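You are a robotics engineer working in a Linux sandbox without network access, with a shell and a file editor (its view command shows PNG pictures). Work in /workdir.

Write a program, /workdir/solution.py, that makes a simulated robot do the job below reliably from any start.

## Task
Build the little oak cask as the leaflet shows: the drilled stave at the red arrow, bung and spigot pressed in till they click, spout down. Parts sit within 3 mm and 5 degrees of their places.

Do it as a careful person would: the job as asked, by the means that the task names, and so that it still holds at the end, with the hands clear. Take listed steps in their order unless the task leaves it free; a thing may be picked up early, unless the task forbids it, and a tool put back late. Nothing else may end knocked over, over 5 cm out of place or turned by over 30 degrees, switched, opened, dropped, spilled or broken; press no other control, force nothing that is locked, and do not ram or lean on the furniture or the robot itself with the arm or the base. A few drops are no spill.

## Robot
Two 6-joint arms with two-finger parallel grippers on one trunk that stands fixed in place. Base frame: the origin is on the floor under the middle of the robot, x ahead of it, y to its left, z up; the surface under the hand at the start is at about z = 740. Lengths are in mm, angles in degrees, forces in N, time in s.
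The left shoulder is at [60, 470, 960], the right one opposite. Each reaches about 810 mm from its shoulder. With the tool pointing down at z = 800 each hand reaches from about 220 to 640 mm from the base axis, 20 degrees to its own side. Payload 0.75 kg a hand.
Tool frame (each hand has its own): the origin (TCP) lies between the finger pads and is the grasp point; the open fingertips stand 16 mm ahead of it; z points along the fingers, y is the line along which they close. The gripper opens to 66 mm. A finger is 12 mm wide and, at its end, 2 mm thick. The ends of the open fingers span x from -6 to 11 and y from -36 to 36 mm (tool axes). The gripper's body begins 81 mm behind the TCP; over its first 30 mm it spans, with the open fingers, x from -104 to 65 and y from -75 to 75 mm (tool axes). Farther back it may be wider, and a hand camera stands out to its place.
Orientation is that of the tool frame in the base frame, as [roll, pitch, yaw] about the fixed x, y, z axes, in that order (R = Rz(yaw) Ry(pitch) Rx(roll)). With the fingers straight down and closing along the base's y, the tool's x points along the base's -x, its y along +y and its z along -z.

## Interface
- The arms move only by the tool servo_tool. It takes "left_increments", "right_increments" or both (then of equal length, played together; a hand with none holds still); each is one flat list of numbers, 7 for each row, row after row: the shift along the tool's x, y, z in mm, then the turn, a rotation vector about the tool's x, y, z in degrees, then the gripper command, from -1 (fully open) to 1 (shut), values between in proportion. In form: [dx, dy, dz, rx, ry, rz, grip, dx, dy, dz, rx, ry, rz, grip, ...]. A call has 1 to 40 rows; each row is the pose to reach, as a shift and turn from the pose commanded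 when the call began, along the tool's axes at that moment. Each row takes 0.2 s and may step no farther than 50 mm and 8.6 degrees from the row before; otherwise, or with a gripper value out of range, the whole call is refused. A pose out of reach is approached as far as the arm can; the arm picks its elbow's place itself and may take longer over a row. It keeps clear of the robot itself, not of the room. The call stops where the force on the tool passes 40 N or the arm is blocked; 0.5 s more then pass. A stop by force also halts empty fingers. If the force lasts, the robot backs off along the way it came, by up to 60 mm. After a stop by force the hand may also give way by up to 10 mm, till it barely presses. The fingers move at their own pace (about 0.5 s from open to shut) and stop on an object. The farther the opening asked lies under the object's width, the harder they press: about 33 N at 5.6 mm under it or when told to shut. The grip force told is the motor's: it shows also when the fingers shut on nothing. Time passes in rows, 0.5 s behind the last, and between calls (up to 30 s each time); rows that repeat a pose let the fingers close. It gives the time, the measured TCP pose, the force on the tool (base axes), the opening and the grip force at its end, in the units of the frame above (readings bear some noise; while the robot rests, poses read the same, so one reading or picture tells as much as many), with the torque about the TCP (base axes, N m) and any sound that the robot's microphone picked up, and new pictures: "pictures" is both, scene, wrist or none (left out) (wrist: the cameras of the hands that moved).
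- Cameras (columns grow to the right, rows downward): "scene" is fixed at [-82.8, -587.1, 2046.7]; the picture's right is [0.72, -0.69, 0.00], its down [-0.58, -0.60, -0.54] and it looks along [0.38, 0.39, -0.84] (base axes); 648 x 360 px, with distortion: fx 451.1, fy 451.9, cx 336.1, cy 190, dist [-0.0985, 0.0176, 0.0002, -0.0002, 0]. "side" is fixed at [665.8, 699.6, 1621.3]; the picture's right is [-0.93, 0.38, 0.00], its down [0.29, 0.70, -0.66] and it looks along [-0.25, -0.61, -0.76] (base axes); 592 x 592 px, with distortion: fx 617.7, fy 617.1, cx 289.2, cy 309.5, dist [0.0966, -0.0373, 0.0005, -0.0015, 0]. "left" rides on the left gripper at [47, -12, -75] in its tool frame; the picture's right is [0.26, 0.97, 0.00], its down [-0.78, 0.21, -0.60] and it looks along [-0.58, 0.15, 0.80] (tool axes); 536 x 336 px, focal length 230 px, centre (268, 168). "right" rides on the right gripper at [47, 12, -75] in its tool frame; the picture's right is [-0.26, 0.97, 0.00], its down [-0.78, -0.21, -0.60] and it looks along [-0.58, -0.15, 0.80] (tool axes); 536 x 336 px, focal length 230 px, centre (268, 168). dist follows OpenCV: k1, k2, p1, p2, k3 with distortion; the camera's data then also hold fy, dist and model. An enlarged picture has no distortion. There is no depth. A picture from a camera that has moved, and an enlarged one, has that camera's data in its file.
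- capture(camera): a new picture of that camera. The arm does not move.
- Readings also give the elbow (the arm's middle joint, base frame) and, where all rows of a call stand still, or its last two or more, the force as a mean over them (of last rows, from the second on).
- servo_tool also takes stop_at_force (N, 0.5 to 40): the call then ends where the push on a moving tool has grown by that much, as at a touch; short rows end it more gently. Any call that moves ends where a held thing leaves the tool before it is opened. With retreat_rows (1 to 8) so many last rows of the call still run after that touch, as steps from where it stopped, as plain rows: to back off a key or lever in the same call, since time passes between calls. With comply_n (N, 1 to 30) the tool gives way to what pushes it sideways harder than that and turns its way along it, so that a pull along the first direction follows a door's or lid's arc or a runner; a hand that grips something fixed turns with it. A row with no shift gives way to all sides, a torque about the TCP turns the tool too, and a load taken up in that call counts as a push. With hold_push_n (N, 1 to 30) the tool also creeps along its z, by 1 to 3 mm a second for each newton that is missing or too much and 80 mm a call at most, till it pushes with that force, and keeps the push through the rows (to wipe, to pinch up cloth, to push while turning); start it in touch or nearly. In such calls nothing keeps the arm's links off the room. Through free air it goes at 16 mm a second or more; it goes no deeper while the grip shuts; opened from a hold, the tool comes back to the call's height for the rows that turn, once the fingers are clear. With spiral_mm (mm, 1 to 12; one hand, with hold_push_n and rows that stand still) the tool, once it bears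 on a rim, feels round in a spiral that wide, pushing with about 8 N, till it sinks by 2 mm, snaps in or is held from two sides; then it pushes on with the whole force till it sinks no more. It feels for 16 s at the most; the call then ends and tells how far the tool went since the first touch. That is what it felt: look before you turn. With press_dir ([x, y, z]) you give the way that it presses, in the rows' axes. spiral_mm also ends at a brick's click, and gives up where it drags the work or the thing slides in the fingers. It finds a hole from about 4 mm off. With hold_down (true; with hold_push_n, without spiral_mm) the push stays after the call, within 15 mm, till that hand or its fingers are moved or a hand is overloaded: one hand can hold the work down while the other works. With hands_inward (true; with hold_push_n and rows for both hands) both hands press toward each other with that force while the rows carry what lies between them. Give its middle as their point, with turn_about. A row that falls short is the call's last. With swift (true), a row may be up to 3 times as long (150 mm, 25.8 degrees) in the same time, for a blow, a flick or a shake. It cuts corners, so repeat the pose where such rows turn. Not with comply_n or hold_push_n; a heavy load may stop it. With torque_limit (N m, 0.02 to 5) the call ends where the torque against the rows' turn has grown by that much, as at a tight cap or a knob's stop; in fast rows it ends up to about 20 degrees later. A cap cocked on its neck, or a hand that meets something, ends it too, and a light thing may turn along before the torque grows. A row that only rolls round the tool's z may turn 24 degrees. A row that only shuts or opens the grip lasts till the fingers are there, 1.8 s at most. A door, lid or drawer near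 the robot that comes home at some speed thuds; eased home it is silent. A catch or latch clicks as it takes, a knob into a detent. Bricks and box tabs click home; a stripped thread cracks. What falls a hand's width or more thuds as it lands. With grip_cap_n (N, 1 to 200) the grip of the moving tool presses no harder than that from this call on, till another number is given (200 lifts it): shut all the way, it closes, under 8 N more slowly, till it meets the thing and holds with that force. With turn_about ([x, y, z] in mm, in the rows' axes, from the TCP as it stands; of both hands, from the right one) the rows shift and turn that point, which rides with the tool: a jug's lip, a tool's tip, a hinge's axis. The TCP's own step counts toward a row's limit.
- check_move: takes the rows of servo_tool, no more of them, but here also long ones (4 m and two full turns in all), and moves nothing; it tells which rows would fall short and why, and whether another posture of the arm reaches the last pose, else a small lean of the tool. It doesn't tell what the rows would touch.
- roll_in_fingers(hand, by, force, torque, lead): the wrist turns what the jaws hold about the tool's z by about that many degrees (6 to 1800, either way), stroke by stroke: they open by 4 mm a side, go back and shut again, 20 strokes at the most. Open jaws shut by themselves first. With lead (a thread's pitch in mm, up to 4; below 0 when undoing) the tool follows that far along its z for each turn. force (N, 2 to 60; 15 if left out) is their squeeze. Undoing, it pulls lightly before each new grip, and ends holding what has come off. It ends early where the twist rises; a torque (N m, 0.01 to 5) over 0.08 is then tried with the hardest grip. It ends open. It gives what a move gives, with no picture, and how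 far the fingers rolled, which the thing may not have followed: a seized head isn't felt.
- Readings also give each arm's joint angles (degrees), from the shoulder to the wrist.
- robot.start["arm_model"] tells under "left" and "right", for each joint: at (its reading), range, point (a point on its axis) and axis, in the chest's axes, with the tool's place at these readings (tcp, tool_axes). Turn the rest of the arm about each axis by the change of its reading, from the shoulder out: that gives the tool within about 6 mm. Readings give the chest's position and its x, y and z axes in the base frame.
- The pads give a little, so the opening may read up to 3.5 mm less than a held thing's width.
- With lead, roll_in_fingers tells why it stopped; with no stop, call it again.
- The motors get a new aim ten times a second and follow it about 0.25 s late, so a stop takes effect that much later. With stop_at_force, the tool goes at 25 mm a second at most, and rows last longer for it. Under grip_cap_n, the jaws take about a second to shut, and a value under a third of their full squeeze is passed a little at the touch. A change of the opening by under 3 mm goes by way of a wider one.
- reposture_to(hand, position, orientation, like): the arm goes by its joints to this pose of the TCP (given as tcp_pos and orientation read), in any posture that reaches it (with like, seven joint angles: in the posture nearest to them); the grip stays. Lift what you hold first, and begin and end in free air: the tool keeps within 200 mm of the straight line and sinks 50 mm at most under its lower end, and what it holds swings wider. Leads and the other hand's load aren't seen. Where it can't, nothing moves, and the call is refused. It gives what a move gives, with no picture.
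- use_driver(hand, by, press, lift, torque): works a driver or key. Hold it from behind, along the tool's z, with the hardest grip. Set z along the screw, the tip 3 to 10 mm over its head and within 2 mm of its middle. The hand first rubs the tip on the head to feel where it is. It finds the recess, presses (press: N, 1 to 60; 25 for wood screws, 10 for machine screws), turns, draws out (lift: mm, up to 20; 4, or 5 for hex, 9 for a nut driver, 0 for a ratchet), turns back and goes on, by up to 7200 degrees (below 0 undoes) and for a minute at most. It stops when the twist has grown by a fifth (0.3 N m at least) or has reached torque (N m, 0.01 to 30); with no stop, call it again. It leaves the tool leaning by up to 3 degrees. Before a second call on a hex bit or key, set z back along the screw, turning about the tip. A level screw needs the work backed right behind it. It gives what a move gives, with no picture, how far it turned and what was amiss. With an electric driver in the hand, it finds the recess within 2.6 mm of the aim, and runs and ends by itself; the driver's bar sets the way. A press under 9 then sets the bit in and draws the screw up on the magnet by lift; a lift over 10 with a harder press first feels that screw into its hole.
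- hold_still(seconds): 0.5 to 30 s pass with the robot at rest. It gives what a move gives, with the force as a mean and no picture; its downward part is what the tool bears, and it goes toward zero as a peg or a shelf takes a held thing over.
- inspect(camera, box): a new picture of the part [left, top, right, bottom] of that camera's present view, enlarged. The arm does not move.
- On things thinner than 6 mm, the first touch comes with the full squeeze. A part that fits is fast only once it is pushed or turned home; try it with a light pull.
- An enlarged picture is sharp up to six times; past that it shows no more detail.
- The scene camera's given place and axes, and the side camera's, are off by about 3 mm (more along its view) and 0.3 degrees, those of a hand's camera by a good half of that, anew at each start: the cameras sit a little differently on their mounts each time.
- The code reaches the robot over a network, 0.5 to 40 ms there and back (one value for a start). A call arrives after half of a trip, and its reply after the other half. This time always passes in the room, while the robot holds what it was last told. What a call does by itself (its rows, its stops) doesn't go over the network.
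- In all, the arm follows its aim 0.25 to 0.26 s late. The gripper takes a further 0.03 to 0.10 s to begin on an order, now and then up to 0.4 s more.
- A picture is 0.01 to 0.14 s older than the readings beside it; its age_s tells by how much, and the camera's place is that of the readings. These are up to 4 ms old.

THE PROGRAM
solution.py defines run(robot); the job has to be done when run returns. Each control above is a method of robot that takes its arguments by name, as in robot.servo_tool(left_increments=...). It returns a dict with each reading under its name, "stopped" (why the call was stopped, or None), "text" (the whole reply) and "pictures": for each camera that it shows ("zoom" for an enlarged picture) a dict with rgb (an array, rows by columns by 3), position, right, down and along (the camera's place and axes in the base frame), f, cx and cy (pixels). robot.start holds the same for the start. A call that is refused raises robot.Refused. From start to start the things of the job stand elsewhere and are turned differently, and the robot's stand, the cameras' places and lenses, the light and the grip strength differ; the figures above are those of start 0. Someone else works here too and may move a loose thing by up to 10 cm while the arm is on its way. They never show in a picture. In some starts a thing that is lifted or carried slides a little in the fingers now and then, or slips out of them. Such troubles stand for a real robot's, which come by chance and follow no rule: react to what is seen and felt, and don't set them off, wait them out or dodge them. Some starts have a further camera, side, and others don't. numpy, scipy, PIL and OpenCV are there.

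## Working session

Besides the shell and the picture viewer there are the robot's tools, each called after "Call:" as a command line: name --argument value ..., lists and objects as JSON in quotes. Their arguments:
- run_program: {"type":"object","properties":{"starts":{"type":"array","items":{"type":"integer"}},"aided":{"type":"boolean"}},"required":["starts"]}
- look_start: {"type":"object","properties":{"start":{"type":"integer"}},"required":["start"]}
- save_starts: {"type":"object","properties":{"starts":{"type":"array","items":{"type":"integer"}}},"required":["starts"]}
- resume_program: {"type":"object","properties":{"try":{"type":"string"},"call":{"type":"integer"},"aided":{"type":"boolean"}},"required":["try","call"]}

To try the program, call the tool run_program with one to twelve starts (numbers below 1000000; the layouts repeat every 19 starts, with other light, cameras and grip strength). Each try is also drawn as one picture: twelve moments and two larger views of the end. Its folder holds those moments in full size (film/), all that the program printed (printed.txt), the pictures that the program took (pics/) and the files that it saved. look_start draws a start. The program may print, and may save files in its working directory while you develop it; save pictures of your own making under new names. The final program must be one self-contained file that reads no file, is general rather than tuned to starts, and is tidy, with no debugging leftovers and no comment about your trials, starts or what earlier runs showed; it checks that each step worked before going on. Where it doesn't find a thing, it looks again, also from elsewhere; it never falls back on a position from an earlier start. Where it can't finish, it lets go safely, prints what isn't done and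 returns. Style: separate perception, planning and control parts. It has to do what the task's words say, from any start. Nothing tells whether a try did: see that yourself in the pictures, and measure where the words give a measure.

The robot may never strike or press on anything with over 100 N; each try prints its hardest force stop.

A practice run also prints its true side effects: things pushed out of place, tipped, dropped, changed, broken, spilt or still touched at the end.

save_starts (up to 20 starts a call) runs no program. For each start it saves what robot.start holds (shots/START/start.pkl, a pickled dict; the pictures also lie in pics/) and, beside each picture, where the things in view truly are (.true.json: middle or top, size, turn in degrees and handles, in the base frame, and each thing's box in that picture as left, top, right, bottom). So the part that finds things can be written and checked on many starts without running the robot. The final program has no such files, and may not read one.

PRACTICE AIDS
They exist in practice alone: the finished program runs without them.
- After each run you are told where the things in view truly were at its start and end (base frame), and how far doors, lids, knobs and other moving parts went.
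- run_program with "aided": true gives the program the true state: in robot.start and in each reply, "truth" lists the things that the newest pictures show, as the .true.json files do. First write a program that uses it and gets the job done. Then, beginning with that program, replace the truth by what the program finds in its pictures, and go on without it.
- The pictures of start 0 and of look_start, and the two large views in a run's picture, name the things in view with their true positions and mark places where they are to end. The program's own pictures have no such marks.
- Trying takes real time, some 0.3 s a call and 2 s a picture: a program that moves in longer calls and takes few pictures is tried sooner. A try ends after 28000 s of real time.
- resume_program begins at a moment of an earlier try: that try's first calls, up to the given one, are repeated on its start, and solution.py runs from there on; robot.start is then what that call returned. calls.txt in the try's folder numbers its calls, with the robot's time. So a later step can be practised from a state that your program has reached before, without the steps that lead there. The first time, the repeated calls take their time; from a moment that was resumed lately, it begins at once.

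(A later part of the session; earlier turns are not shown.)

```bash
cd /workdir; cat src/g2_grips.py | head -330
```

```text
# ======================================================================================
# Planning: how each part can be gripped, and the chain of grips from where it lies to its seat.
# ======================================================================================

TIP = 16.0
STAND_OFF = 60.0
JOINT_MARGIN = 3.0
HAND_OVER_COST = 2.0
HOOP_BITE = 9.5
SLACKS = (0, 1.5, 3)


@dataclass
class Grip:
    """The tool's pose in a part's frame, the width between the pads, and how unwelcome it is."""
    pose: np.ndarray
    width: float
    cost: float = 0.0
    hand: str = None
    family: int = -1
    opening: float = FULL_OPENING
    way_out: np.ndarray = None


def grips_about(contact, closing, width, depths=(10,), cost=0.0):
    """Grips from all sides that close along one line; depth is how far the fingertips pass it."""
    square = frame(contact, Z if abs(closing @ Z) < 0.9 else X, closing)
    return [Grip(square @ turn(side * Y) @ turn(flip * Z) @ pose([-PAD[0], 0, depth - TIP]), width,
                 cost + 0.12 * (max(depths) - depth))
            for side in range(0, 360, 15) for flip in (0, 180) for depth in depths]


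def stave_radius(height):
    radii, _, tops = np.array(STAVE_STEPS).T
    return radii[np.searchsorted(tops, height)]


def stave_grips():
    """Grips across a stave's thickness and across its width; near its top, also with a pad flat on a bevel."""
    grips = []
    for height in (30, 58, 86, 110, 135, 142):
        radius = stave_radius(height)
        outside, corner = radius - SLOT_RADIUS, radius * heading(17.4) - SLOT_RADIUS * X
        grips += grips_about([(outside + STAVE_INSIDE) / 2, 0, height], X, outside - STAVE_INSIDE,
                             cost=0.3 * (height > 140))
        grips += grips_about([corner[0], 0, height], Y, 2 * corner[1], (7,), 0.2 + 0.4 * (height > 140))
        for side in (1, -1) * (height > 130):
            grips += grips_about([-3.6, 1.1 * side, height], heading(90 - 17.4 * side), 31.3, (9,), 1 + 0.4 * (height > 140))
    return grips


def slanted_stave_grips(edgewise, count=50000):
    """The poses, widths, spans and costs of grips that are shallow or askew, across the width or the thickness.

    Across the width, the pads have to reach over the stave's outer corners, or they squeeze it out.
    """
    random = np.random.default_rng(3)
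    height, inset, side = random.uniform([4, -1, 0], [146, 1, 360], (count, 3)).T
    limits = np.array([[42], [30], [4]] if edgewise else [[25], [55], [6]])
    skew, roll, aside = limits * random.uniform(-1, 1, (3, count)) * random.random((3, count)) ** 0.7
    corner, edge = (stave_radius(height)[:, None] * heading(17.4) - SLOT_RADIUS * X).T[:2]
    if edgewise:
        axis, middle, half = 0, np.c_[corner - 2 + 6 * inset, aside], edge
        spans = 2 * half / np.cos(np.radians(skew)) + 0.3 * np.abs(skew)
        costs = (skew / 16) ** 2 + (roll / 20) ** 2
    else:
        half = (corner + 2.5 - STAVE_INSIDE) / 2
        axis, middle = 1, np.c_[STAVE_INSIDE + half + aside, 15 * inset]
        spans = 2 * half + 0.3 * (np.abs(skew) + np.abs(roll))
        costs = (skew / 16) ** 2 + (roll / 28) ** 2
    poses = pose(np.c_[middle, height], spin(2, 90 * axis) @ spin(0, skew) @ spin(2, roll) @ spin(1, side)
                 @ spin(2, 180 * random.integers(2, size=count))) @ pose([-4, 0, 5 - TIP])
    pads = np.array([apply(poses @ pose(np.outer(way * half, Y)), box(-1, 8.8, 0, 0, -5, 15.5))[..., axis]
                     for way in (1, -1)])
    if edgewise:
        lacking = 4 - np.minimum(pads.max(2) - corner, corner - pads.min(2)).min(0)
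    else:
        lacking = 8 - (np.minimum(pads.max(2), 14.2) - np.maximum(pads.min(2), -14.2)).min(0) / 2
    costs += (0.4 + 0.3 * np.maximum(lacking, 0) + 0.4 * np.maximum(lacking - 3, 0) + np.abs(aside) / 8
              + 0.05 * np.maximum(np.abs(height - 75) - 58, 0))
    return [column[lacking < (7 if edgewise else 5)] for column in (poses, 2 * half, spans, costs)]


class Kind:
    """What is common to parts of one sort: their shape, their grips and how they come to rest."""

    def __init__(self, shape, grips, rests=(), spin_step=360):
        self.shape, self._grips = shape, grips
        self.spins = turn(np.outer(np.arange(0, 360, spin_step), Z))
        self.rests = np.array([turn(way * Z) @ turn(rest) for rest in rests
                               for way in range(0, 360, 360 if spin_step < 360 and not np.any(rest % 180) else 20)])

    @cached_property
    def grips(self):
        """Those grips in which only the pads touch the part, numbered by family."""
        tools = np.array([grip.pose for grip in self._grips])
        widths = np.array([grip.width for grip in self._grips])
        part = [Body("", Shape(blocks=[solid.corners for solid in self.shape.solids]), np.eye(4))]
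        fits = hand_clearance(tools, widths + 5, part) > 0.5
        return [replace(grip, family=k) for k, grip in enumerate(itertools.compress(self._grips, fits))]

    def all_grips(self):
        return [replace(grip, pose=spin @ grip.pose) for spin in self.spins for grip in self.grips]

    @cached_property
    def first_grips(self):
        """The poses, widths, spans, costs and families of all grips by which the part may be taken up."""
        table = [np.array(column) for column in zip(*[(grip.pose, grip.width, grip.width, grip.cost, grip.family)
                                                      for grip in self.all_grips()])]
        if self.shape in (STAVE, TAP_STAVE):
            for slanted in map(slanted_stave_grips, (True, False)):
                table = map(np.concatenate, zip(table, (*slanted, np.full(len(slanted[0]), -1))))
        return list(table)


def hoop_kind(shape):
    """A hoop's wall is pinched from above; the fingers may lean along it, and reach a little way under the rim."""
    radius, _, height = shape.corners.max(0)
    grips = [grip for grip in grips_about([radius - 1, 0, height], X, 2.1) if grip.pose[2, 2] < -0.4]
    for grip in grips:
        _, along, up = apply(grip.pose, FINGERS[1].solids[0].skin).T
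        along = along[up < up.min() + HOOP_BITE]
        bulge = np.ptp(along) ** 2 / (8 * radius)
        grip.pose = pose([-bulge / 2, -(along.min() + along.max()) / 2, height - HOOP_BITE - up.min()]) @ grip.pose
        grip.width, grip.cost = grip.width + bulge, 0.3 * bulge
    return Kind(shape, grips, [0 * X], 15)


KINDS = {
    "stick": Kind(STICK, [grip for height in (60, 85, 108) for grip in grips_about(height * Z, Y, 17.2, (7,))
                          if height > 100 or abs(grip.pose[2, 2]) < 0.8], [90 * X], 30),
    "tap stave": Kind(TAP_STAVE, stave_grips()),
    "stave": Kind(STAVE, stave_grips()),
    **{name: hoop_kind(shape) for name, shape in HOOPS.items()},
    "lid": Kind(LID, grips_about(17.5 * Z, Y, 40, (8, 5)), [0 * X, 180 * X], 30),
    "bung": Kind(BUNG, grips_about(8 * Z, Y, 27.8, (8, 5)), [0 * X, 68 * X, 180 * X], 30),
    "spigot": Kind(SPIGOT, grips_about([-21, 0, 2], Y, 15.2, (6, 3)) + grips_about([-15, 0, 7.1], Z, 29.5, (5, 2), 1),
                   [0 * X, 90 * X, -90 * X]),
}


@dataclass(eq=False)
class Seat:
    """Where a part belongs: its pose on the kit, or on the part of another seat, and how it gets there.

    It enters along way, with tip first, for a length of engage; before that it comes from aside.
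    It may be let go short of the seat by any of shorts, and may get caught at any of perches.
    A part with play has to be centred by sight. thing is the part that has been let go here.
    """
    name: str
    kit: Thing
    goal: np.ndarray
    way: np.ndarray
    tip: np.ndarray
    engage: float
    shorts: tuple = (0,)
    perches: tuple = (0, 5)
    aside: np.ndarray = field(default_factory=lambda: 0 * X)
    on: object = None
    has_play: bool = False
    needs_click: bool = False
    has_clicked: bool = False
    thing: Thing = None

    @property
    def host(self):
        return self.on.thing if self.on else self.kit

    @property
    def is_filled(self):
        return self.thing is not None and self.thing.seated

    @property
    def inward(self):
        """The way in, in the base frame."""
        return self.at(0)[:3, :3] @ self.way

    def at(self, height, aside=0.0):
        return self.host.pose @ self.goal @ pose(aside * self.aside - height * self.way)

    def miss(self, at):
        """How far the tip of a part at this pose is from its place: short of it, and off its line; and its slant."""
        relative = inv(self.at(0)) @ at
        offset = apply(relative, self.tip) - self.tip
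        is_round = len(KINDS[self.name].spins) > 1
        return (-offset @ self.way, norm(np.cross(offset, self.way)),
                angle(relative[:3, 2], Z) if is_round else norm(rotvec(relative)))

    def is_home(self, at, leeway=0.0):
        limits = (2.2 + leeway, 4, 2.4 + leeway) if self.name in HOOPS else (1.6 + leeway, 2.8, 3.5)
        return np.all(np.array(self.miss(at)) < limits)


@dataclass
class Placing:
    """A way to seat a held part: how it is spun, where it is let go and how the hand leaves."""
    cost: float
    spin: np.ndarray
    short: float
    opening: float
    way_out: np.ndarray


def strain(joints, slack=0.0):
    """A cost for postures near the joints' ends; infinite for those that can't be."""
    room = room_to_move(joints)
    costs = 0.06 * np.maximum(14 - room, 0) + 0.25 * np.maximum(7 - room, 0)
    return np.where(room > JOINT_MARGIN - 1.5 * slack, costs, np.inf)


def cheapest_first(costs, size, most):
    """The indices of the finite costs, in batches."""
    order = np.argsort(costs)[:min(np.isfinite(costs).sum(), most)]
    return [order[k:k + size] for k in range(0, len(order), size)]


class GripPlanner:
    def __init__(self, planner):
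        self.planner, self.world = planner, planner.world
        random = np.random.default_rng(2)
        self.meetings = pose(random.uniform([310, -170, 880], [520, 170, 1080], (2000, 3)),
                             Rotation.random(2000, random).as_matrix())

    def strain_at(self, hand, *tool_poses, slack=0.0):
        """The worst strain over several stacks of tool poses; later stacks are tried where needed."""
        worst = np.where(room_to_move(backward(hand, tool_poses[0])) > -6 - slack, 0, np.inf)
        for tools in tool_poses:
            live = np.flatnonzero(np.isfinite(worst))
            if len(live):
                worst[live] = np.maximum(worst[live], strain(self.world.posture(hand, tools[live]), slack))
        return worst

    def _open_hand(self, hand, tools, widths, thing, obstacles, margins, slack=0.0):
        """For a hand that comes to or leaves these poses: the cost, its opening and its way out."""
        best = np.full(len(tools), np.inf), np.zeros(len(tools)), np.zeros((len(tools), 3))
        floor, firm = obstacles[:1], obstacles[1:]
        back, when_shut = -tools[:, :3, 2], hand_clearance(tools, widths, firm[:1])
        for margin in margins:
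            openings = np.minimum(widths + margin, FULL_OPENING)
            inside = hand_clearance(tools, openings, floor) + 3
            inside = np.minimum(np.where(inside < 2, 0, inside), when_shut)
            for bodies, leeway in ((firm, 0), ([thing], 2)):
                live = np.flatnonzero(inside > 0.8)
                inside[live] = np.minimum(inside[live], hand_clearance(tools[live], openings[live], bodies) + leeway)
            for ways in (back, unit(back + 2 * Z)):
                cost, room = np.full(len(tools), 0.08 * (margins[0] - margin) + 0.1 * (ways is not back)), inside.copy()
                for distance in (8, 20, 38, STAND_OFF):
                    live = np.flatnonzero((room > 0.8) & (cost + 0.3 * np.maximum(4 - room, 0) < best[0]))
                    moved = pose(distance * ways[live]) @ tools[live]
                    room[live] = np.min([room[live], hand_clearance(moved, openings[live], firm) - distance / 20,
                                         hand_clearance(moved, openings[live], [thing]) + 2], 0)
                cost[live] += self.strain_at(hand, moved, slack=slack)
                cost += np.where(room > 0.8, 0.3 * np.maximum(4 - room, 0), np.inf)
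                better = cost < best[0]
                for kept, new in zip(best, (cost, openings, ways)):
                    kept[better] = new[better]
        live = np.flatnonzero(np.isfinite(best[0]))
        if len(live):
            forearms = self.planner.forearms(hand, self.world.posture(hand, tools[live]))
            best[0][live[clearance(LIMB, forearms, obstacles) < 12]] = np.inf
        return best

    def is_pinned(self, thing):
        """Whether another part lies on this one."""
        others = [other for other in self.world.things if other.name in KINDS and other is not thing]
        room = clearance(thing.shape, pose(np.outer([0, 8, 16, 28, 45], Z)) @ thing.pose, others)
        return room[1:].min() < min(room[0], 0) - 2.5

    def is_borne(self, thing):
        """Whether what touches a part lies all round its middle, so that it can rest as it seems to."""
        skin = apply(thing.pose, np.vstack([solid.skin for solid in thing.shape.bulk]))
        touching = skin[np.min([body.distance(skin) for body in self.planner.room([thing])], 0) < 4]
        return ((touching - thing.centre) @ circle(1, 0, 8).T > -10).any(0).all()

    def stands_in_a_hole(self, thing):
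        return clearance(thing.shape, thing.pose[None], self.planner.room()[1:2])[0] < -4 and thing.pose[2, 2] > 0.98

    def ways_to_take(self, thing, lasts, shunned=(), most=2400):
        """Grips for a part where it lies, above all those that are among the lasts as well."""
        poses, widths, spans, costs, families = KINDS[thing.name].first_grips
        tools, ways = thing.pose @ poses, []
        obstacles = self.planner.room([thing]) + [STAND]
        if self.stands_in_a_hole(thing):
            costs = np.where(families < 0, np.inf, costs)
        for place in shunned:
            costs = costs + 1.5 * (norm(apply(tools, -30 * Z) - apply(place, -30 * Z)) < 20)
        for hand in HANDS:
            own, live = np.full(len(tools), np.inf), np.flatnonzero(tools[:, 2, 2] < 0.3)
            own[live] = costs[live] + self.strain_at(hand, tools[live], pose(30 * Z) @ tools[live])
            onward = np.where(np.isin(families, [grip.family for grip in lasts if grip.hand == hand]), 0, HAND_OVER_COST)
            found = []
            for batch in cheapest_first(own + onward, 150, most):
                found += [Grip(poses[k], widths[k], own[k] + cost, hand, families[k], opening, way_out)
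                          for k, cost, opening, way_out in zip(batch, *self._open_hand(
                              hand, tools[batch], spans[batch], thing, obstacles, (18, 12, 7))) if np.isfinite(cost)]
                if len(found) > 30:
                    break
            ways += found
        return ways

    def placings(self, hand, thing, grips, seat, slack=0.0, most=120):
        """For each grip, the best way in which this hand can seat the part with it, or None.

        slack is how much of the usual margins may be given up.
        """
        spins = KINDS[thing.name].spins
        held = (spins[:, None] @ np.array([grip.pose for grip in grips])).reshape(-1, 4, 4)
        widths, costs = np.tile([(grip.width, grip.cost) for grip in grips], (len(spins), 1)).T
        obstacles = [body.grown(-slack) for body in self.planner.room([thing])] + [STAND]
        coming = [seat.at(seat.engage + 3) @ held, seat.at(seat.engage + 3, 1) @ held,
                  seat.at(seat.engage + 20, 1) @ held]
        costs = (costs + norm(held[:, :3, 3] - seat.tip) / 250
                 + self.strain_at(hand, *coming, seat.at(seat.shorts[-1]) @ held, slack=slack))
        by_grip = costs.reshape(len(spins), -1)
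        by_grip[by_grip > np.sort(by_grip, 0)[:5][-1]] = np.inf
        for tools in coming:
            live = np.flatnonzero(np.isfinite(costs))
            room = hand_clearance(tools[live], widths[live], obstacles)
            costs[live] += np.where(room < 3, np.inf, 0.08 * np.maximum(6 - room, 0))
        best = [None] * len(grips)
        for rank, short in enumerate(seat.shorts):
            live = [k for k in np.argsort(costs) if np.isfinite(costs[k]) and not best[k % len(grips)]][:most]
            found = self._open_hand(hand, seat.at(short) @ held[live], widths[live],
                                    Body("", thing.shape, seat.at(short)), obstacles, (12, 7), slack) if live else ()
            for k, cost, opening, way_out in zip(live, *found):
                cost, j = cost + costs[k] + 0.5 * rank, k % len(grips)
                if cost < (best[j].cost if best[j] else np.inf):
                    best[j] = Placing(cost, spins[k // len(grips)], short, opening, way_out)
```

```bash
cd /workdir; cat src/g2_grips.py | tail -n +331; cat src/e_world.py
```

```text
        return best

    def ways_to_seat(self, thing, seat):
        """The grips, one of each family, from which a hand can seat the part; if need be, with slimmer margins."""
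        grips = KINDS[thing.name].grips
        for slack in SLACKS:
            ways = [replace(grip, hand=hand, cost=placing.cost) for hand in HANDS
                    for grip, placing in zip(grips, self.placings(hand, thing, grips, seat, slack)) if placing]
            if len(ways) > 1:
                break
        return ways

    def _meeting_strain(self, shape, grip):
        tools = self.meetings @ pose(-shape.centre) @ grip.pose
        joints = backward(grip.hand, tools) - self.world.state[self.world.arm_slots[grip.hand]][OFFSET]
        return strain(joints) + np.where(room_to_move(joints) > 8, 0, np.inf)

    @staticmethod
    def _room_between(giver, takers):
        """How far each taker's hand stays from the giver's, as the one comes and the other leaves."""
        tools, openings = np.array([grip.pose for grip in takers]), np.array([grip.width + 16 for grip in takers])
        return np.min([hand_clearance(tools @ pose(-b * Z), openings,
                                      hand_bodies("", giver.pose @ pose(-a * Z), giver.width + 14))
                       for a, b in ((0, 0), (0, 30), (30, 0))], 0)

    def meeting(self, thing, giver, taker, strains):
        """The pose at which the part can pass from one grip to the other, or None."""
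        planner, world = self.planner, self.world
        x, y, z = world.on_kit(self.meetings)[:, :3, 3].T
        costs = strains + z / 140 + np.maximum(TABLE_EDGE + 120 - x, 0) / 50 + np.maximum(120 - np.hypot(x, y), 0) / 80
        parts = self.meetings[[k for k in np.argsort(costs)[:30] if np.isfinite(costs[k])]] @ pose(-thing.shape.centre)
        obstacles = planner.room([thing])
        for grip, back in itertools.product((giver, taker), (0, STAND_OFF)):
            if len(parts):
                joints = world.posture(grip.hand, parts @ grip.pose @ pose(-back * Z))
                parts = parts[(room_to_move(joints) > JOINT_MARGIN) & (clearance(thing.shape, parts, obstacles) > 24)
                              & (planner.arm_clearance(grip.hand, joints, obstacles, FULL_OPENING, False) > 20)]
        for part in parts:
            giving = arm_bodies(giver.hand, *world.reach(giver.hand, world.posture(giver.hand, part @ giver.pose)), 40)
            taking = world.posture(taker.hand, part @ taker.pose @ pose(np.outer([0, -STAND_OFF], Z)))
            if (planner.arm_clearance(taker.hand, taking, giving[3:], FULL_OPENING, False).min() > 20
                    and clearance(LIMB, planner.forearms(taker.hand, taking), giving).min() > 24):
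                return part
        return None

    def _passes(self, thing, givers, takers):
        """Yield (cost, giver, taker, strains) for the pairs of grips that may meet."""
        reach = {}

        def strains_of(grip):
            if id(grip) not in reach:
                reach[id(grip)] = self._meeting_strain(thing.shape, grip)
            return reach[id(grip)]

        for giver in givers:
            others = [taker for taker in takers if taker.hand != giver.hand]
            for taker, room in zip(others, self._room_between(giver, others) if others else ()):
                if room > 12:
                    strains = strains_of(giver) + strains_of(taker)
                    count = np.isfinite(strains).sum()
                    if count:
                        yield HAND_OVER_COST + 0.08 * (FAR - room) + 1 / count + strains.min(), giver, taker, strains

    def chain(self, thing, firsts, lasts):
        """The cheapest row of grips from one of the firsts to a family of the lasts.

        Returns (cost, first grip, the grip that takes over from it or None, where they meet) or None.
        """
        kind, last_cost = KINDS[thing.name], {(grip.hand, grip.family): grip.cost for grip in lasts}
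        direct = [(grip.cost + last_cost[grip.hand, grip.family], grip, None, None)
                  for grip in firsts if (grip.hand, grip.family) in last_cost]
        best = min(direct, key=lambda plan: plan[0], default=None)
        if not firsts or not lasts or (best and best[0] < 2.5 + min(g.cost for g in firsts) + min(last_cost.values())):
            return best
        for most in (10, 30):
            takers = [replace(grip, pose=spin @ grip.pose) for grip in varied(lasts, most) for spin in kind.spins[::3]]
            found = self._best_pass(thing, varied(firsts, most), takers)
            if found or best:
                return min(filter(None, (best, found)), key=lambda plan: plan[0])
        return self._best_pass(thing, varied(firsts, 10), self._middles(thing, takers))

    def _middles(self, thing, lasts):
        """Some firm grips, each with the cost of going on from it to one of the lasts; a high one if it can't."""
        firm = [replace(grip, hand=hand) for hand in HANDS for grip in KINDS[thing.name].all_grips() if grip.cost < 0.25]
        middles = [firm[k] for k in self.planner.random.permutation(len(firm))[:140]]
        onward = {id(grip): 12.0 for grip in middles}
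        for cost, last, middle, strains in self._passes(thing, varied(lasts, 12), middles):
            if np.isfinite(strains).sum() > 3:
                onward[id(middle)] = min(onward[id(middle)], cost + last.cost)
        return [replace(grip, cost=grip.cost + onward[id(grip)]) for grip in middles]

    def _best_pass(self, thing, givers, takers):
        plans = [(giver.cost + cost + taker.cost, giver, taker, strains)
                 for cost, giver, taker, strains in self._passes(thing, givers, takers)]
        for cost, giver, taker, strains in sorted(plans, key=lambda plan: plan[0])[:25]:
            part = self.meeting(thing, giver, taker, strains)
            if part is not None:
                return cost, giver, taker, part
        return None


def varied(grips, most):
    """The cheapest grips of each hand, leaving out those much like a cheaper one."""
    chosen = []
    for hand in HANDS:
        own = [grip for grip in grips if grip.hand == hand]
        if own:
            places = apply(np.array([grip.pose for grip in own]), np.array([0 * X, -50 * Z, 30 * X])).reshape(-1, 9)
            chosen += [own[k] for k in distinct(places, -np.array([grip.cost for grip in own]), 24, most)]
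    return chosen


# ======================================================================================
# Planning: pressing on a part, shoving it, and laying it down.
# ======================================================================================

SHOVING_GAP = 10.0


@dataclass
class Touch:
    """Shut fingertips that come along a way to a point and then go on by a shift, all in a part's frame."""
    hand: str
    pose: np.ndarray
    point: np.ndarray
    way: np.ndarray
    shift: np.ndarray


def shoved(thing, points, shifts, steps=5):
    """Where a lying part gets to if a fingertip starts beside it at a point and goes on by a level shift."""
    turning = (thing.shape.radius * (0.57 if thing.shape in (STAVE, TAP_STAVE, STICK) else 0.8)) ** 2
    step = unit(shifts) * np.maximum(norm(shifts) - SHOVING_GAP, 0)[..., None] / steps
    at, contact = thing.pose, points + SHOVING_GAP * unit(shifts)
    for k in range(steps):
        across = np.cross(Z, contact + k * step - apply(at, thing.shape.centre))
        radians = (dot(across, step) / (turning + dot(across, across)))[..., None]
        at = thing.shape.nudged(at, np.concatenate([step - radians * across, np.degrees(radians) * Z], -1))
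    return at


def pressing_points(thing, seat):
    """Where a part that hangs short of its seat is pressed."""
    if thing.name in HOOPS or thing.name == "lid":
        radius, height = (thing.shape.corners[:, 0].max() - 0.5, thing.shape.corners[:, 2].max())
        rim = circle(44, 7.3, 36) if thing.name == "lid" else circle(radius, height, 36)
        return apply(thing.pose, rim[np.argsort(-apply(thing.pose, rim)[:, 2])[:7]])
    ends = {"stick": 120 * Z, "bung": 14.1 * Z, "spigot": -39.1 * X}
    return apply(thing.pose, np.array([ends.get(seat.name, [-2.5, 0, STAVE_HEIGHT])]))


class TouchPlanner:
    def __init__(self, grips):
        self.grips, self.planner, self.world, self.random = grips, grips.planner, grips.world, grips.planner.random

    def touch(self, thing, points, way, shifts, costs=0.0, spare=0.0, count=4000):
        """The best way to come along way to one of these points, each with its shift and its cost; or None.

        On the way there, the hand keeps farther from the part by spare.
        """
        which = self.random.integers(len(points), size=count)
        tools = frame(0 * Z, way + 0.75 * self.random.normal(size=(count, 3)), self.random.normal(size=(count, 3)))
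        corners = apply(tools, FINGERTIPS)
        foremost = np.exp(corners @ way - (corners @ way).max(1, keepdims=True))
        tools = pose(points[which] - (corners * foremost[..., None]).sum(1) / foremost.sum(1, keepdims=True)) @ tools
        slant = angle(tools[:, :3, 2], way)
        costs = np.where(slant < 62, slant / 40, np.inf) + np.broadcast_to(costs, len(points))[which]
        stages = [pose(-4 * way) @ tools, pose(-14 * way) @ tools, pose(-14 * way) @ tools @ pose(-STAND_OFF * Z),
                  *[pose(share * shifts[which]) @ tools for share in (1, 0.5, 0)]]
        obstacles, found = self.planner.room([thing]) + [STAND], []
        for hand in HANDS:
            own = costs + self.grips.strain_at(hand, *stages)
            for batch in cheapest_first(own, 100, count // 5):
                room = np.min([hand_clearance(stage[batch], 0, obstacles) + 1.5 for stage in stages]
                              + [hand_clearance(stage[batch], 0, [thing]) + 2 - spare for stage in stages[:2]], 0)
                room[clearance(LIMB, self.planner.forearms(hand, self.world.posture(hand, tools[batch])), obstacles) < 12] = 0
                found += [(own[k] + 0.3 * max(4 - free, 0), hand, k) for k, free in zip(batch, room) if free > 1]
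                if sum(other == hand for _, other, _ in found) > 10:
                    break
        if not found:
            return None
        _, hand, k = min(found)
        back = inv(thing.pose)
        return Touch(hand, back @ tools[k], apply(back, points[which[k]]), *[way, shifts[which[k]]] @ thing.pose[:3, :3])

    def _shoves(self, thing, count):
        """Some places low beside a part's outline, the ways square to it there, and shifts against it."""
        corners = apply(thing.pose, thing.shape.corners)
        outline = corners[ConvexHull(corners[:, :2]).vertices] * [1, 1, 0]
        sides = np.roll(outline, -1, 0) - outline
        k = self.random.choice(len(sides), count, p=norm(sides) / norm(sides).sum())
        inward = np.cross(Z, unit(sides[k]))
        ways = unit(inward + unit(sides[k]) * self.random.uniform(-0.6, 0.6, (count, 1)))
        points = outline[k] + sides[k] * self.random.random((count, 1))
        skin = apply(thing.pose, np.vstack([solid.skin for solid in thing.shape.bulk]))
        bottoms = np.where(norm((skin - points[:, None])[..., :2]) < 22, skin[:, 2], np.inf).min(1)
        points += np.outer(bottoms + self.random.uniform(2.5, 6, count), Z) - ways * self.random.uniform(7, 22, (count, 1))
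        return points, inward, ways * self.random.uniform(25, 85, (count, 1))

    def _share_off_mat(self, thing, poses):
        points = apply(self.world.on_kit(poses), thing.shape.points[::7])
        return (MAT.distance(points * [1, 1, 0] + (MAT_LEVEL - 1) * Z) > 0).mean(-1)

    def _hindrance(self, thing, poses):
        """How far a lying part is from what it may run into, at each of these poses."""
        obstacles = self.planner.room([thing])[1:]
        if self._share_off_mat(thing, thing.pose) > 0.88:
            obstacles.append(Body("mat", MAT, self.world.kit.pose))
        return clearance(thing.shape, pose(3 * Z) @ poses, obstacles)

    def awkwardness(self, thing, poses):
        """How hard a part is to grip after it has been pushed to each of these poses: for reach and for room."""
        grips = np.array([grip.pose for grip in KINDS[thing.name].all_grips()])
        _, slope, rise = (thing.pose @ grips)[:, 2, :3].T
        from_above = grips[np.argsort(np.abs(slope) + 2 * np.maximum(rise + 0.55, 0))[:60]]
        wrists = apply(poses, apply(from_above, -HAND_LENGTH * Z))
        spans = np.min([norm(wrists - shoulder) + 0.3 * np.maximum(shoulder[2] - wrists[..., 2], 0)
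                        for shoulder in SHOULDER.values()], (0, 2))
        to_edge = apply(self.world.on_kit(poses), thing.shape.centre)[:, 0] - TABLE_EDGE
        return (np.maximum(spans - 560, 0) / 14 + np.maximum(14 - self._hindrance(thing, poses), 0) / 5
                + 4 * np.maximum(self._share_off_mat(thing, poses) - 0.4, 0) + np.maximum(70 - to_edge, 0) / 4)

    def shove(self, thing, least_gain, count=1200):
        """A touch that pushes a lying part to where it is less awkward by so much; or None."""
        if self.grips.stands_in_a_hole(thing):
            return None
        points, inward, shifts = self._shoves(thing, count)
        ends = shoved(thing, points, shifts)
        room = np.min([self._hindrance(thing, poses) for poses in (shoved(thing, points, shifts / 2), ends)], 0)
        gains = self.awkwardness(thing, thing.pose[None]) - self.awkwardness(thing, ends)
        toward_end = np.abs((points + SHOVING_GAP * unit(shifts) - thing.centre) @ thing.pose[:3, 2])
        gains -= np.clip((toward_end - 55) / 10, 0, 1.8)
        skew = angle(shifts, ((ends @ inv(thing.pose))[:, :3, :3] @ inward[..., None])[..., 0])
        usable = (room > min(self._hindrance(thing, thing.pose[None])[0], 6) - 2) & (gains > least_gain) & (skew < 38)
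        if not usable.any():
            return None
        return self.touch(thing, points[usable], -Z, shifts[usable], norm(shifts[usable]) / 100 - gains[usable], 4, 30000)

    def resting_place(self, thing, count=20000):
        """A tool pose at which the held part hangs low over a free spot of the mat or the table; or None."""
        hand, world = thing.holder, self.world
        side = 1 if hand == "left" else -1
        spots = self.random.uniform([-150, 130], [40, 500], (count, 2)) * [1, side]
        in_hand = inv(world.tool(hand)) @ thing.pose
        parts = pose(np.c_[spots, floor_heights(spots)], Rotation.random(count, self.random).as_matrix())
        parts = world.kit.pose @ parts @ pose(-thing.shape.centre)
        bodies = [Body("", thing.shape, in_hand), *hand_bodies(hand, np.eye(4), world.opening[hand] + 12)]
        corners = np.vstack([apply(body.pose, body.shape.corners[::len(body.shape.corners) // 48 + 1]) for body in bodies])
        floors = apply(parts, thing.shape.centre)[:, 2]
        lifts = floors - apply(parts @ inv(in_hand), corners)[..., 2].min(1) + 5
        tools = pose(np.outer(lifts, Z)) @ parts @ inv(in_hand)
        costs = lifts / 8 + 10 * (parts[:, 2, 2] < 0) * (thing.name == "lid") + self.grips.strain_at(hand, tools, pose(50 * Z) @ tools)
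        obstacles = self.planner.room()
        for batch in cheapest_first(costs, 100, 1500):
            joints = world.posture(hand, tools[batch])
            free = ((self.planner.arm_clearance(hand, joints, obstacles[1:], FULL_OPENING) > 12)
                    & (self.planner.arm_clearance(hand, joints, obstacles[:1]) > -3))
            if free.any():
                return tools[batch[free][0]]
        return None


# ======================================================================================
# Perception: one Kalman filter over the arms' errors, the cameras' mounts and all things.
# ======================================================================================

FIXED_CAMERAS = ("scene", "side")


def doubt(mm, degrees):
    """The covariance of a twist, from one size or three for its shift and for its turn."""
    return np.diag(np.r_[np.broadcast_to(mm, 3), np.broadcast_to(degrees, 3)] ** 2.0)


def hinged(spread, lever):
    """The doubt in a pose, told about a point that lies so far from the one that it was told about."""
    carry = np.eye(6)
    carry[:3, 3:] = np.radians(np.cross(np.eye(3), lever)).T
    return carry @ spread @ carry.T


IN_FRONT, IN_FRONT_DOUBT = pose([520, 0, 740 - TABLE_LEVEL]), doubt([50, 70, 4], [0.1, 0.1, 2])


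def camera_pose(picture):
    return frame(picture["position"], picture["along"], picture["down"])


def hand_bodies(hand, tool, opening):
    return [Body(hand, PALM, tool),
            *[Body(hand, FINGERS[side], tool @ pose(side * opening / 2 * Y)) for side in (1, -1)]]


def arm_bodies(hand, tool, elbow, opening):
    """The palm, the two fingers, the forearm and the upper arm."""
    wrist = apply(tool, -HAND_LENGTH * Z)
    sideways = np.cross(Z, wrist - SHOULDER[hand])
    return hand_bodies(hand, tool, opening) + [Body(hand, LIMB, frame(elbow, wrist - elbow, sideways)),
                                               Body(hand, LIMB, frame(SHOULDER[hand], elbow - SHOULDER[hand], sideways))]


class Thing(Body):
    """A body whose pose is estimated: against the kit, or in the hand that holds it."""

    def __init__(self, name, shape, slot):
        super().__init__(name, shape, np.eye(4))
        self.slot, self.anchor, self.holder, self.seated, self.drilled = slot, np.eye(4), None, False, 0.0


class World:
    def __init__(self, start):
        self.state, self.spread = np.zeros(0), np.zeros((0, 0))
        self.things, self.joints, self.opening = [], {}, {}
        self.arm_slots = {hand: self._new_slot(np.diag(ARM_ERROR_SIZE ** 2)) for hand in HANDS}
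        self.mounts = dict(CAMERA_MOUNT)
        self.camera_slots = {hand: self._new_slot(doubt(1.7, 0.2)) for hand in HANDS}
        for name in FIXED_CAMERAS:
            if name in start["pictures"]:
                self.mounts[name] = camera_pose(start["pictures"][name])
                self.camera_slots[name] = self._new_slot(doubt([3, 3, 6], 0.3))
        self.free_slots = []
        self.kit = Thing("kit", KIT, self._new_slot(IN_FRONT_DOUBT))
        self.kit.anchor = IN_FRONT
        self.things.append(self.kit)
        self.read(start)

    def _new_slot(self, spread):
        self.state = np.r_[self.state, np.zeros(len(spread))]
        self.spread = block_diag(self.spread, spread)
        return np.arange(len(self.state) - len(spread), len(self.state))

    def read(self, reply):
        """Take in new readings."""
        for hand in HANDS:
            axes = Rotation.from_euler("xyz", reply[hand + "_orientation"], degrees=True).as_matrix()
            joints = backward(hand, pose(reply[hand + "_tcp_pos"], axes))
            if hand in self.joints:
                self.jog(hand, np.exp(-np.abs(joints - self.joints[hand]) / 1.5))
            self.joints[hand], self.opening[hand] = joints, reply[hand + "_gripper_width"]
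        self._refresh()

    def jog(self, hand, kept=np.full(6, 0.5)):
        """After a move or a touch, only a share is kept of what was known of the joints' play."""
        play = self.arm_slots[hand][PLAY]
        self.state[play] *= kept
        self.spread[play] *= kept[:, None]
        self.spread[:, play] *= kept
        self.spread[play, play] += ARM_ERROR_SIZE[PLAY] ** 2 * (1 - kept ** 2)
        self._refresh()

    def reach(self, hand, joints):
        """Where the tool and the elbow truly are at these readings."""
        return forward(hand, joints, self.state[self.arm_slots[hand]])

    def posture(self, hand, tool):
        """The readings at which the tool truly has this pose."""
        errors = self.state[self.arm_slots[hand]]
        aim = pose(-errors[SHIFT]) @ tool
        for _ in range(2):
            joints = backward(hand, aim) - errors[OFFSET] - errors[PLAY]
            aim = aim @ inv(forward(hand, joints, errors)[0]) @ tool
        return backward(hand, aim) - errors[OFFSET] - errors[PLAY]

    def tool(self, hand, state=None):
        state = self.state if state is None else state
        return forward(hand, self.joints[hand], state[..., self.arm_slots[hand]])[0]

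    def mount(self, name, state=None):
        twist = (self.state if state is None else state)[..., self.camera_slots[name]]
        return self.mounts[name] @ pose(twist[..., :3], rot(twist[..., 3:]))

    def camera(self, name, state=None):
        return self.tool(name, state) @ self.mount(name, state) if name in HANDS else self.mount(name, state)

    def _pose_of(self, thing, state):
        twist = state[..., thing.slot]
        if thing.holder:
            return self.tool(thing.holder, state) @ nudged(pose(PAD), twist) @ pose(-PAD) @ thing.anchor
        placed = thing.shape.nudged(thing.anchor, twist)
        return placed if thing is self.kit else self._pose_of(self.kit, state) @ placed

    def _refresh(self):
        for thing in self.things:
            thing.pose = self._pose_of(thing, self.state)

    def on_kit(self, at):
        """A pose as it reads in the kit's frame."""
        return inv(self.kit.pose) @ at

    def add(self, name, shape, at, spread):
        thing = Thing(name, shape, self.free_slots.pop() if self.free_slots else self._new_slot(spread))
        self.things.append(thing)
        self.put(thing, at, spread)
        return thing

    def forget(self, thing):
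        self.things.remove(thing)
        self.free_slots.append(thing.slot)

    def put(self, thing, at, spread, holder=None):
        """Start afresh on a thing. The doubt of a held one is about the pads, in the tool's axes."""
        thing.holder, thing.anchor = holder, inv(self.tool(holder) if holder else self.kit.pose) @ at
        self.state[thing.slot] = self.spread[thing.slot] = self.spread[:, thing.slot] = 0
        self.loosen(thing, spread)
        self._refresh()

    def count_as_seated(self, thing, seated=True):
        """The edges of the seated staves serve as the kit's own."""
        thing.seated = seated
        self.kit.shape = KIT.joined([Body(stave.name, stave.shape, self.on_kit(stave.pose))
                                     for stave in self.things if stave.seated and "stave" in stave.name])

    def loosen(self, thing, spread):
        self.spread[np.ix_(thing.slot, thing.slot)] += spread

    def named(self, name):
        return [thing for thing in self.things if thing.name == name]

    def held_by(self, hand):
        return [thing for thing in self.things if thing.holder == hand]

    def arm(self, hand):
        return arm_bodies(hand, *self.reach(hand, self.joints[hand]), self.opening[hand])

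    def in_the_way(self, name):
        """The parts of the robot that can hide things from this camera."""
        return [body for hand in HANDS for body in self.arm(hand)
                if hand != name or body.shape in FINGERS.values()]

    def view(self, name, picture):
        return View(picture, self.camera(name), self.in_the_way(name))

    def measure(self, name, view, thing, sure=(4.0, 0.3, 1.5), **search):
        """Find a thing in the view just taken by this camera, and learn from it if it is clear."""
        others = [other for other in self.things if other is not thing]
        noise, ray = doubt(0.15, 0.08), thing.centre - view.eye
        noise[:3, :3] += np.outer(ray, ray) * (0 if thing is self.kit else 0.003) ** 2
        return self._measure(name, view, thing, lambda state: self._pose_of(thing, state),
                             others, sure, noise, search)

    def measure_fingers(self, hand, view):
        """Learn where the camera sits on the hand from the open fingers in its view."""
        view = copy.copy(view)
        view.occluders = []
        return self._measure(hand, view, Body(hand, OPEN_FINGERS, self.tool(hand)),
                             lambda state: self.tool(hand, state), [], (8.0, 0.35, 2.0), doubt(0.5, 0.5), {})

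    def _measure(self, name, view, body, pose_of, others, sure, noise, search):
        camera, start = self.camera(name), pose_of(self.state)

        def seeming_twist(state):
            return body.shape.twist(start, camera @ inv(self.camera(name, state)) @ pose_of(state))

        slopes = seeming_twist(self.state + 0.01 * np.eye(len(self.state))).T / 0.01
        expected = slopes @ self.spread @ slopes.T + noise
        view.pose = camera
        fit = locate([view], body, expected, others, **search)
        if np.any(np.array([fit.score, fit.share + min(fit.score, 16) / 400, fit.lead]) < sure):
            return None
        gain = self.spread @ slopes.T @ np.linalg.inv(expected)
        seen, change = body.shape.twist(start, fit.pose), np.zeros(len(self.state))
        for _ in range(3):
            change = gain @ (seen - seeming_twist(self.state + change) + slopes @ change)
        self.state += change
        self.spread -= gain @ (expected - fit.spread) @ gain.T
        self.spread = (self.spread + self.spread.T) / 2
        self._refresh()
        view.pose, view.occluders = self.camera(name), self.in_the_way(name)
        return fit

    def doubt_between(self, thing, point, other):
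        """How far a point that rides on a thing may be off against the other, in its least known direction."""
        def place(state):
            return apply(inv(self._pose_of(other, state)) @ self._pose_of(thing, state), point)

        slopes = (place(self.state + 0.01 * np.eye(len(self.state))) - place(self.state)).T / 0.01
        return np.sqrt(np.linalg.eigvalsh(slopes @ self.spread @ slopes.T)[-1])
```

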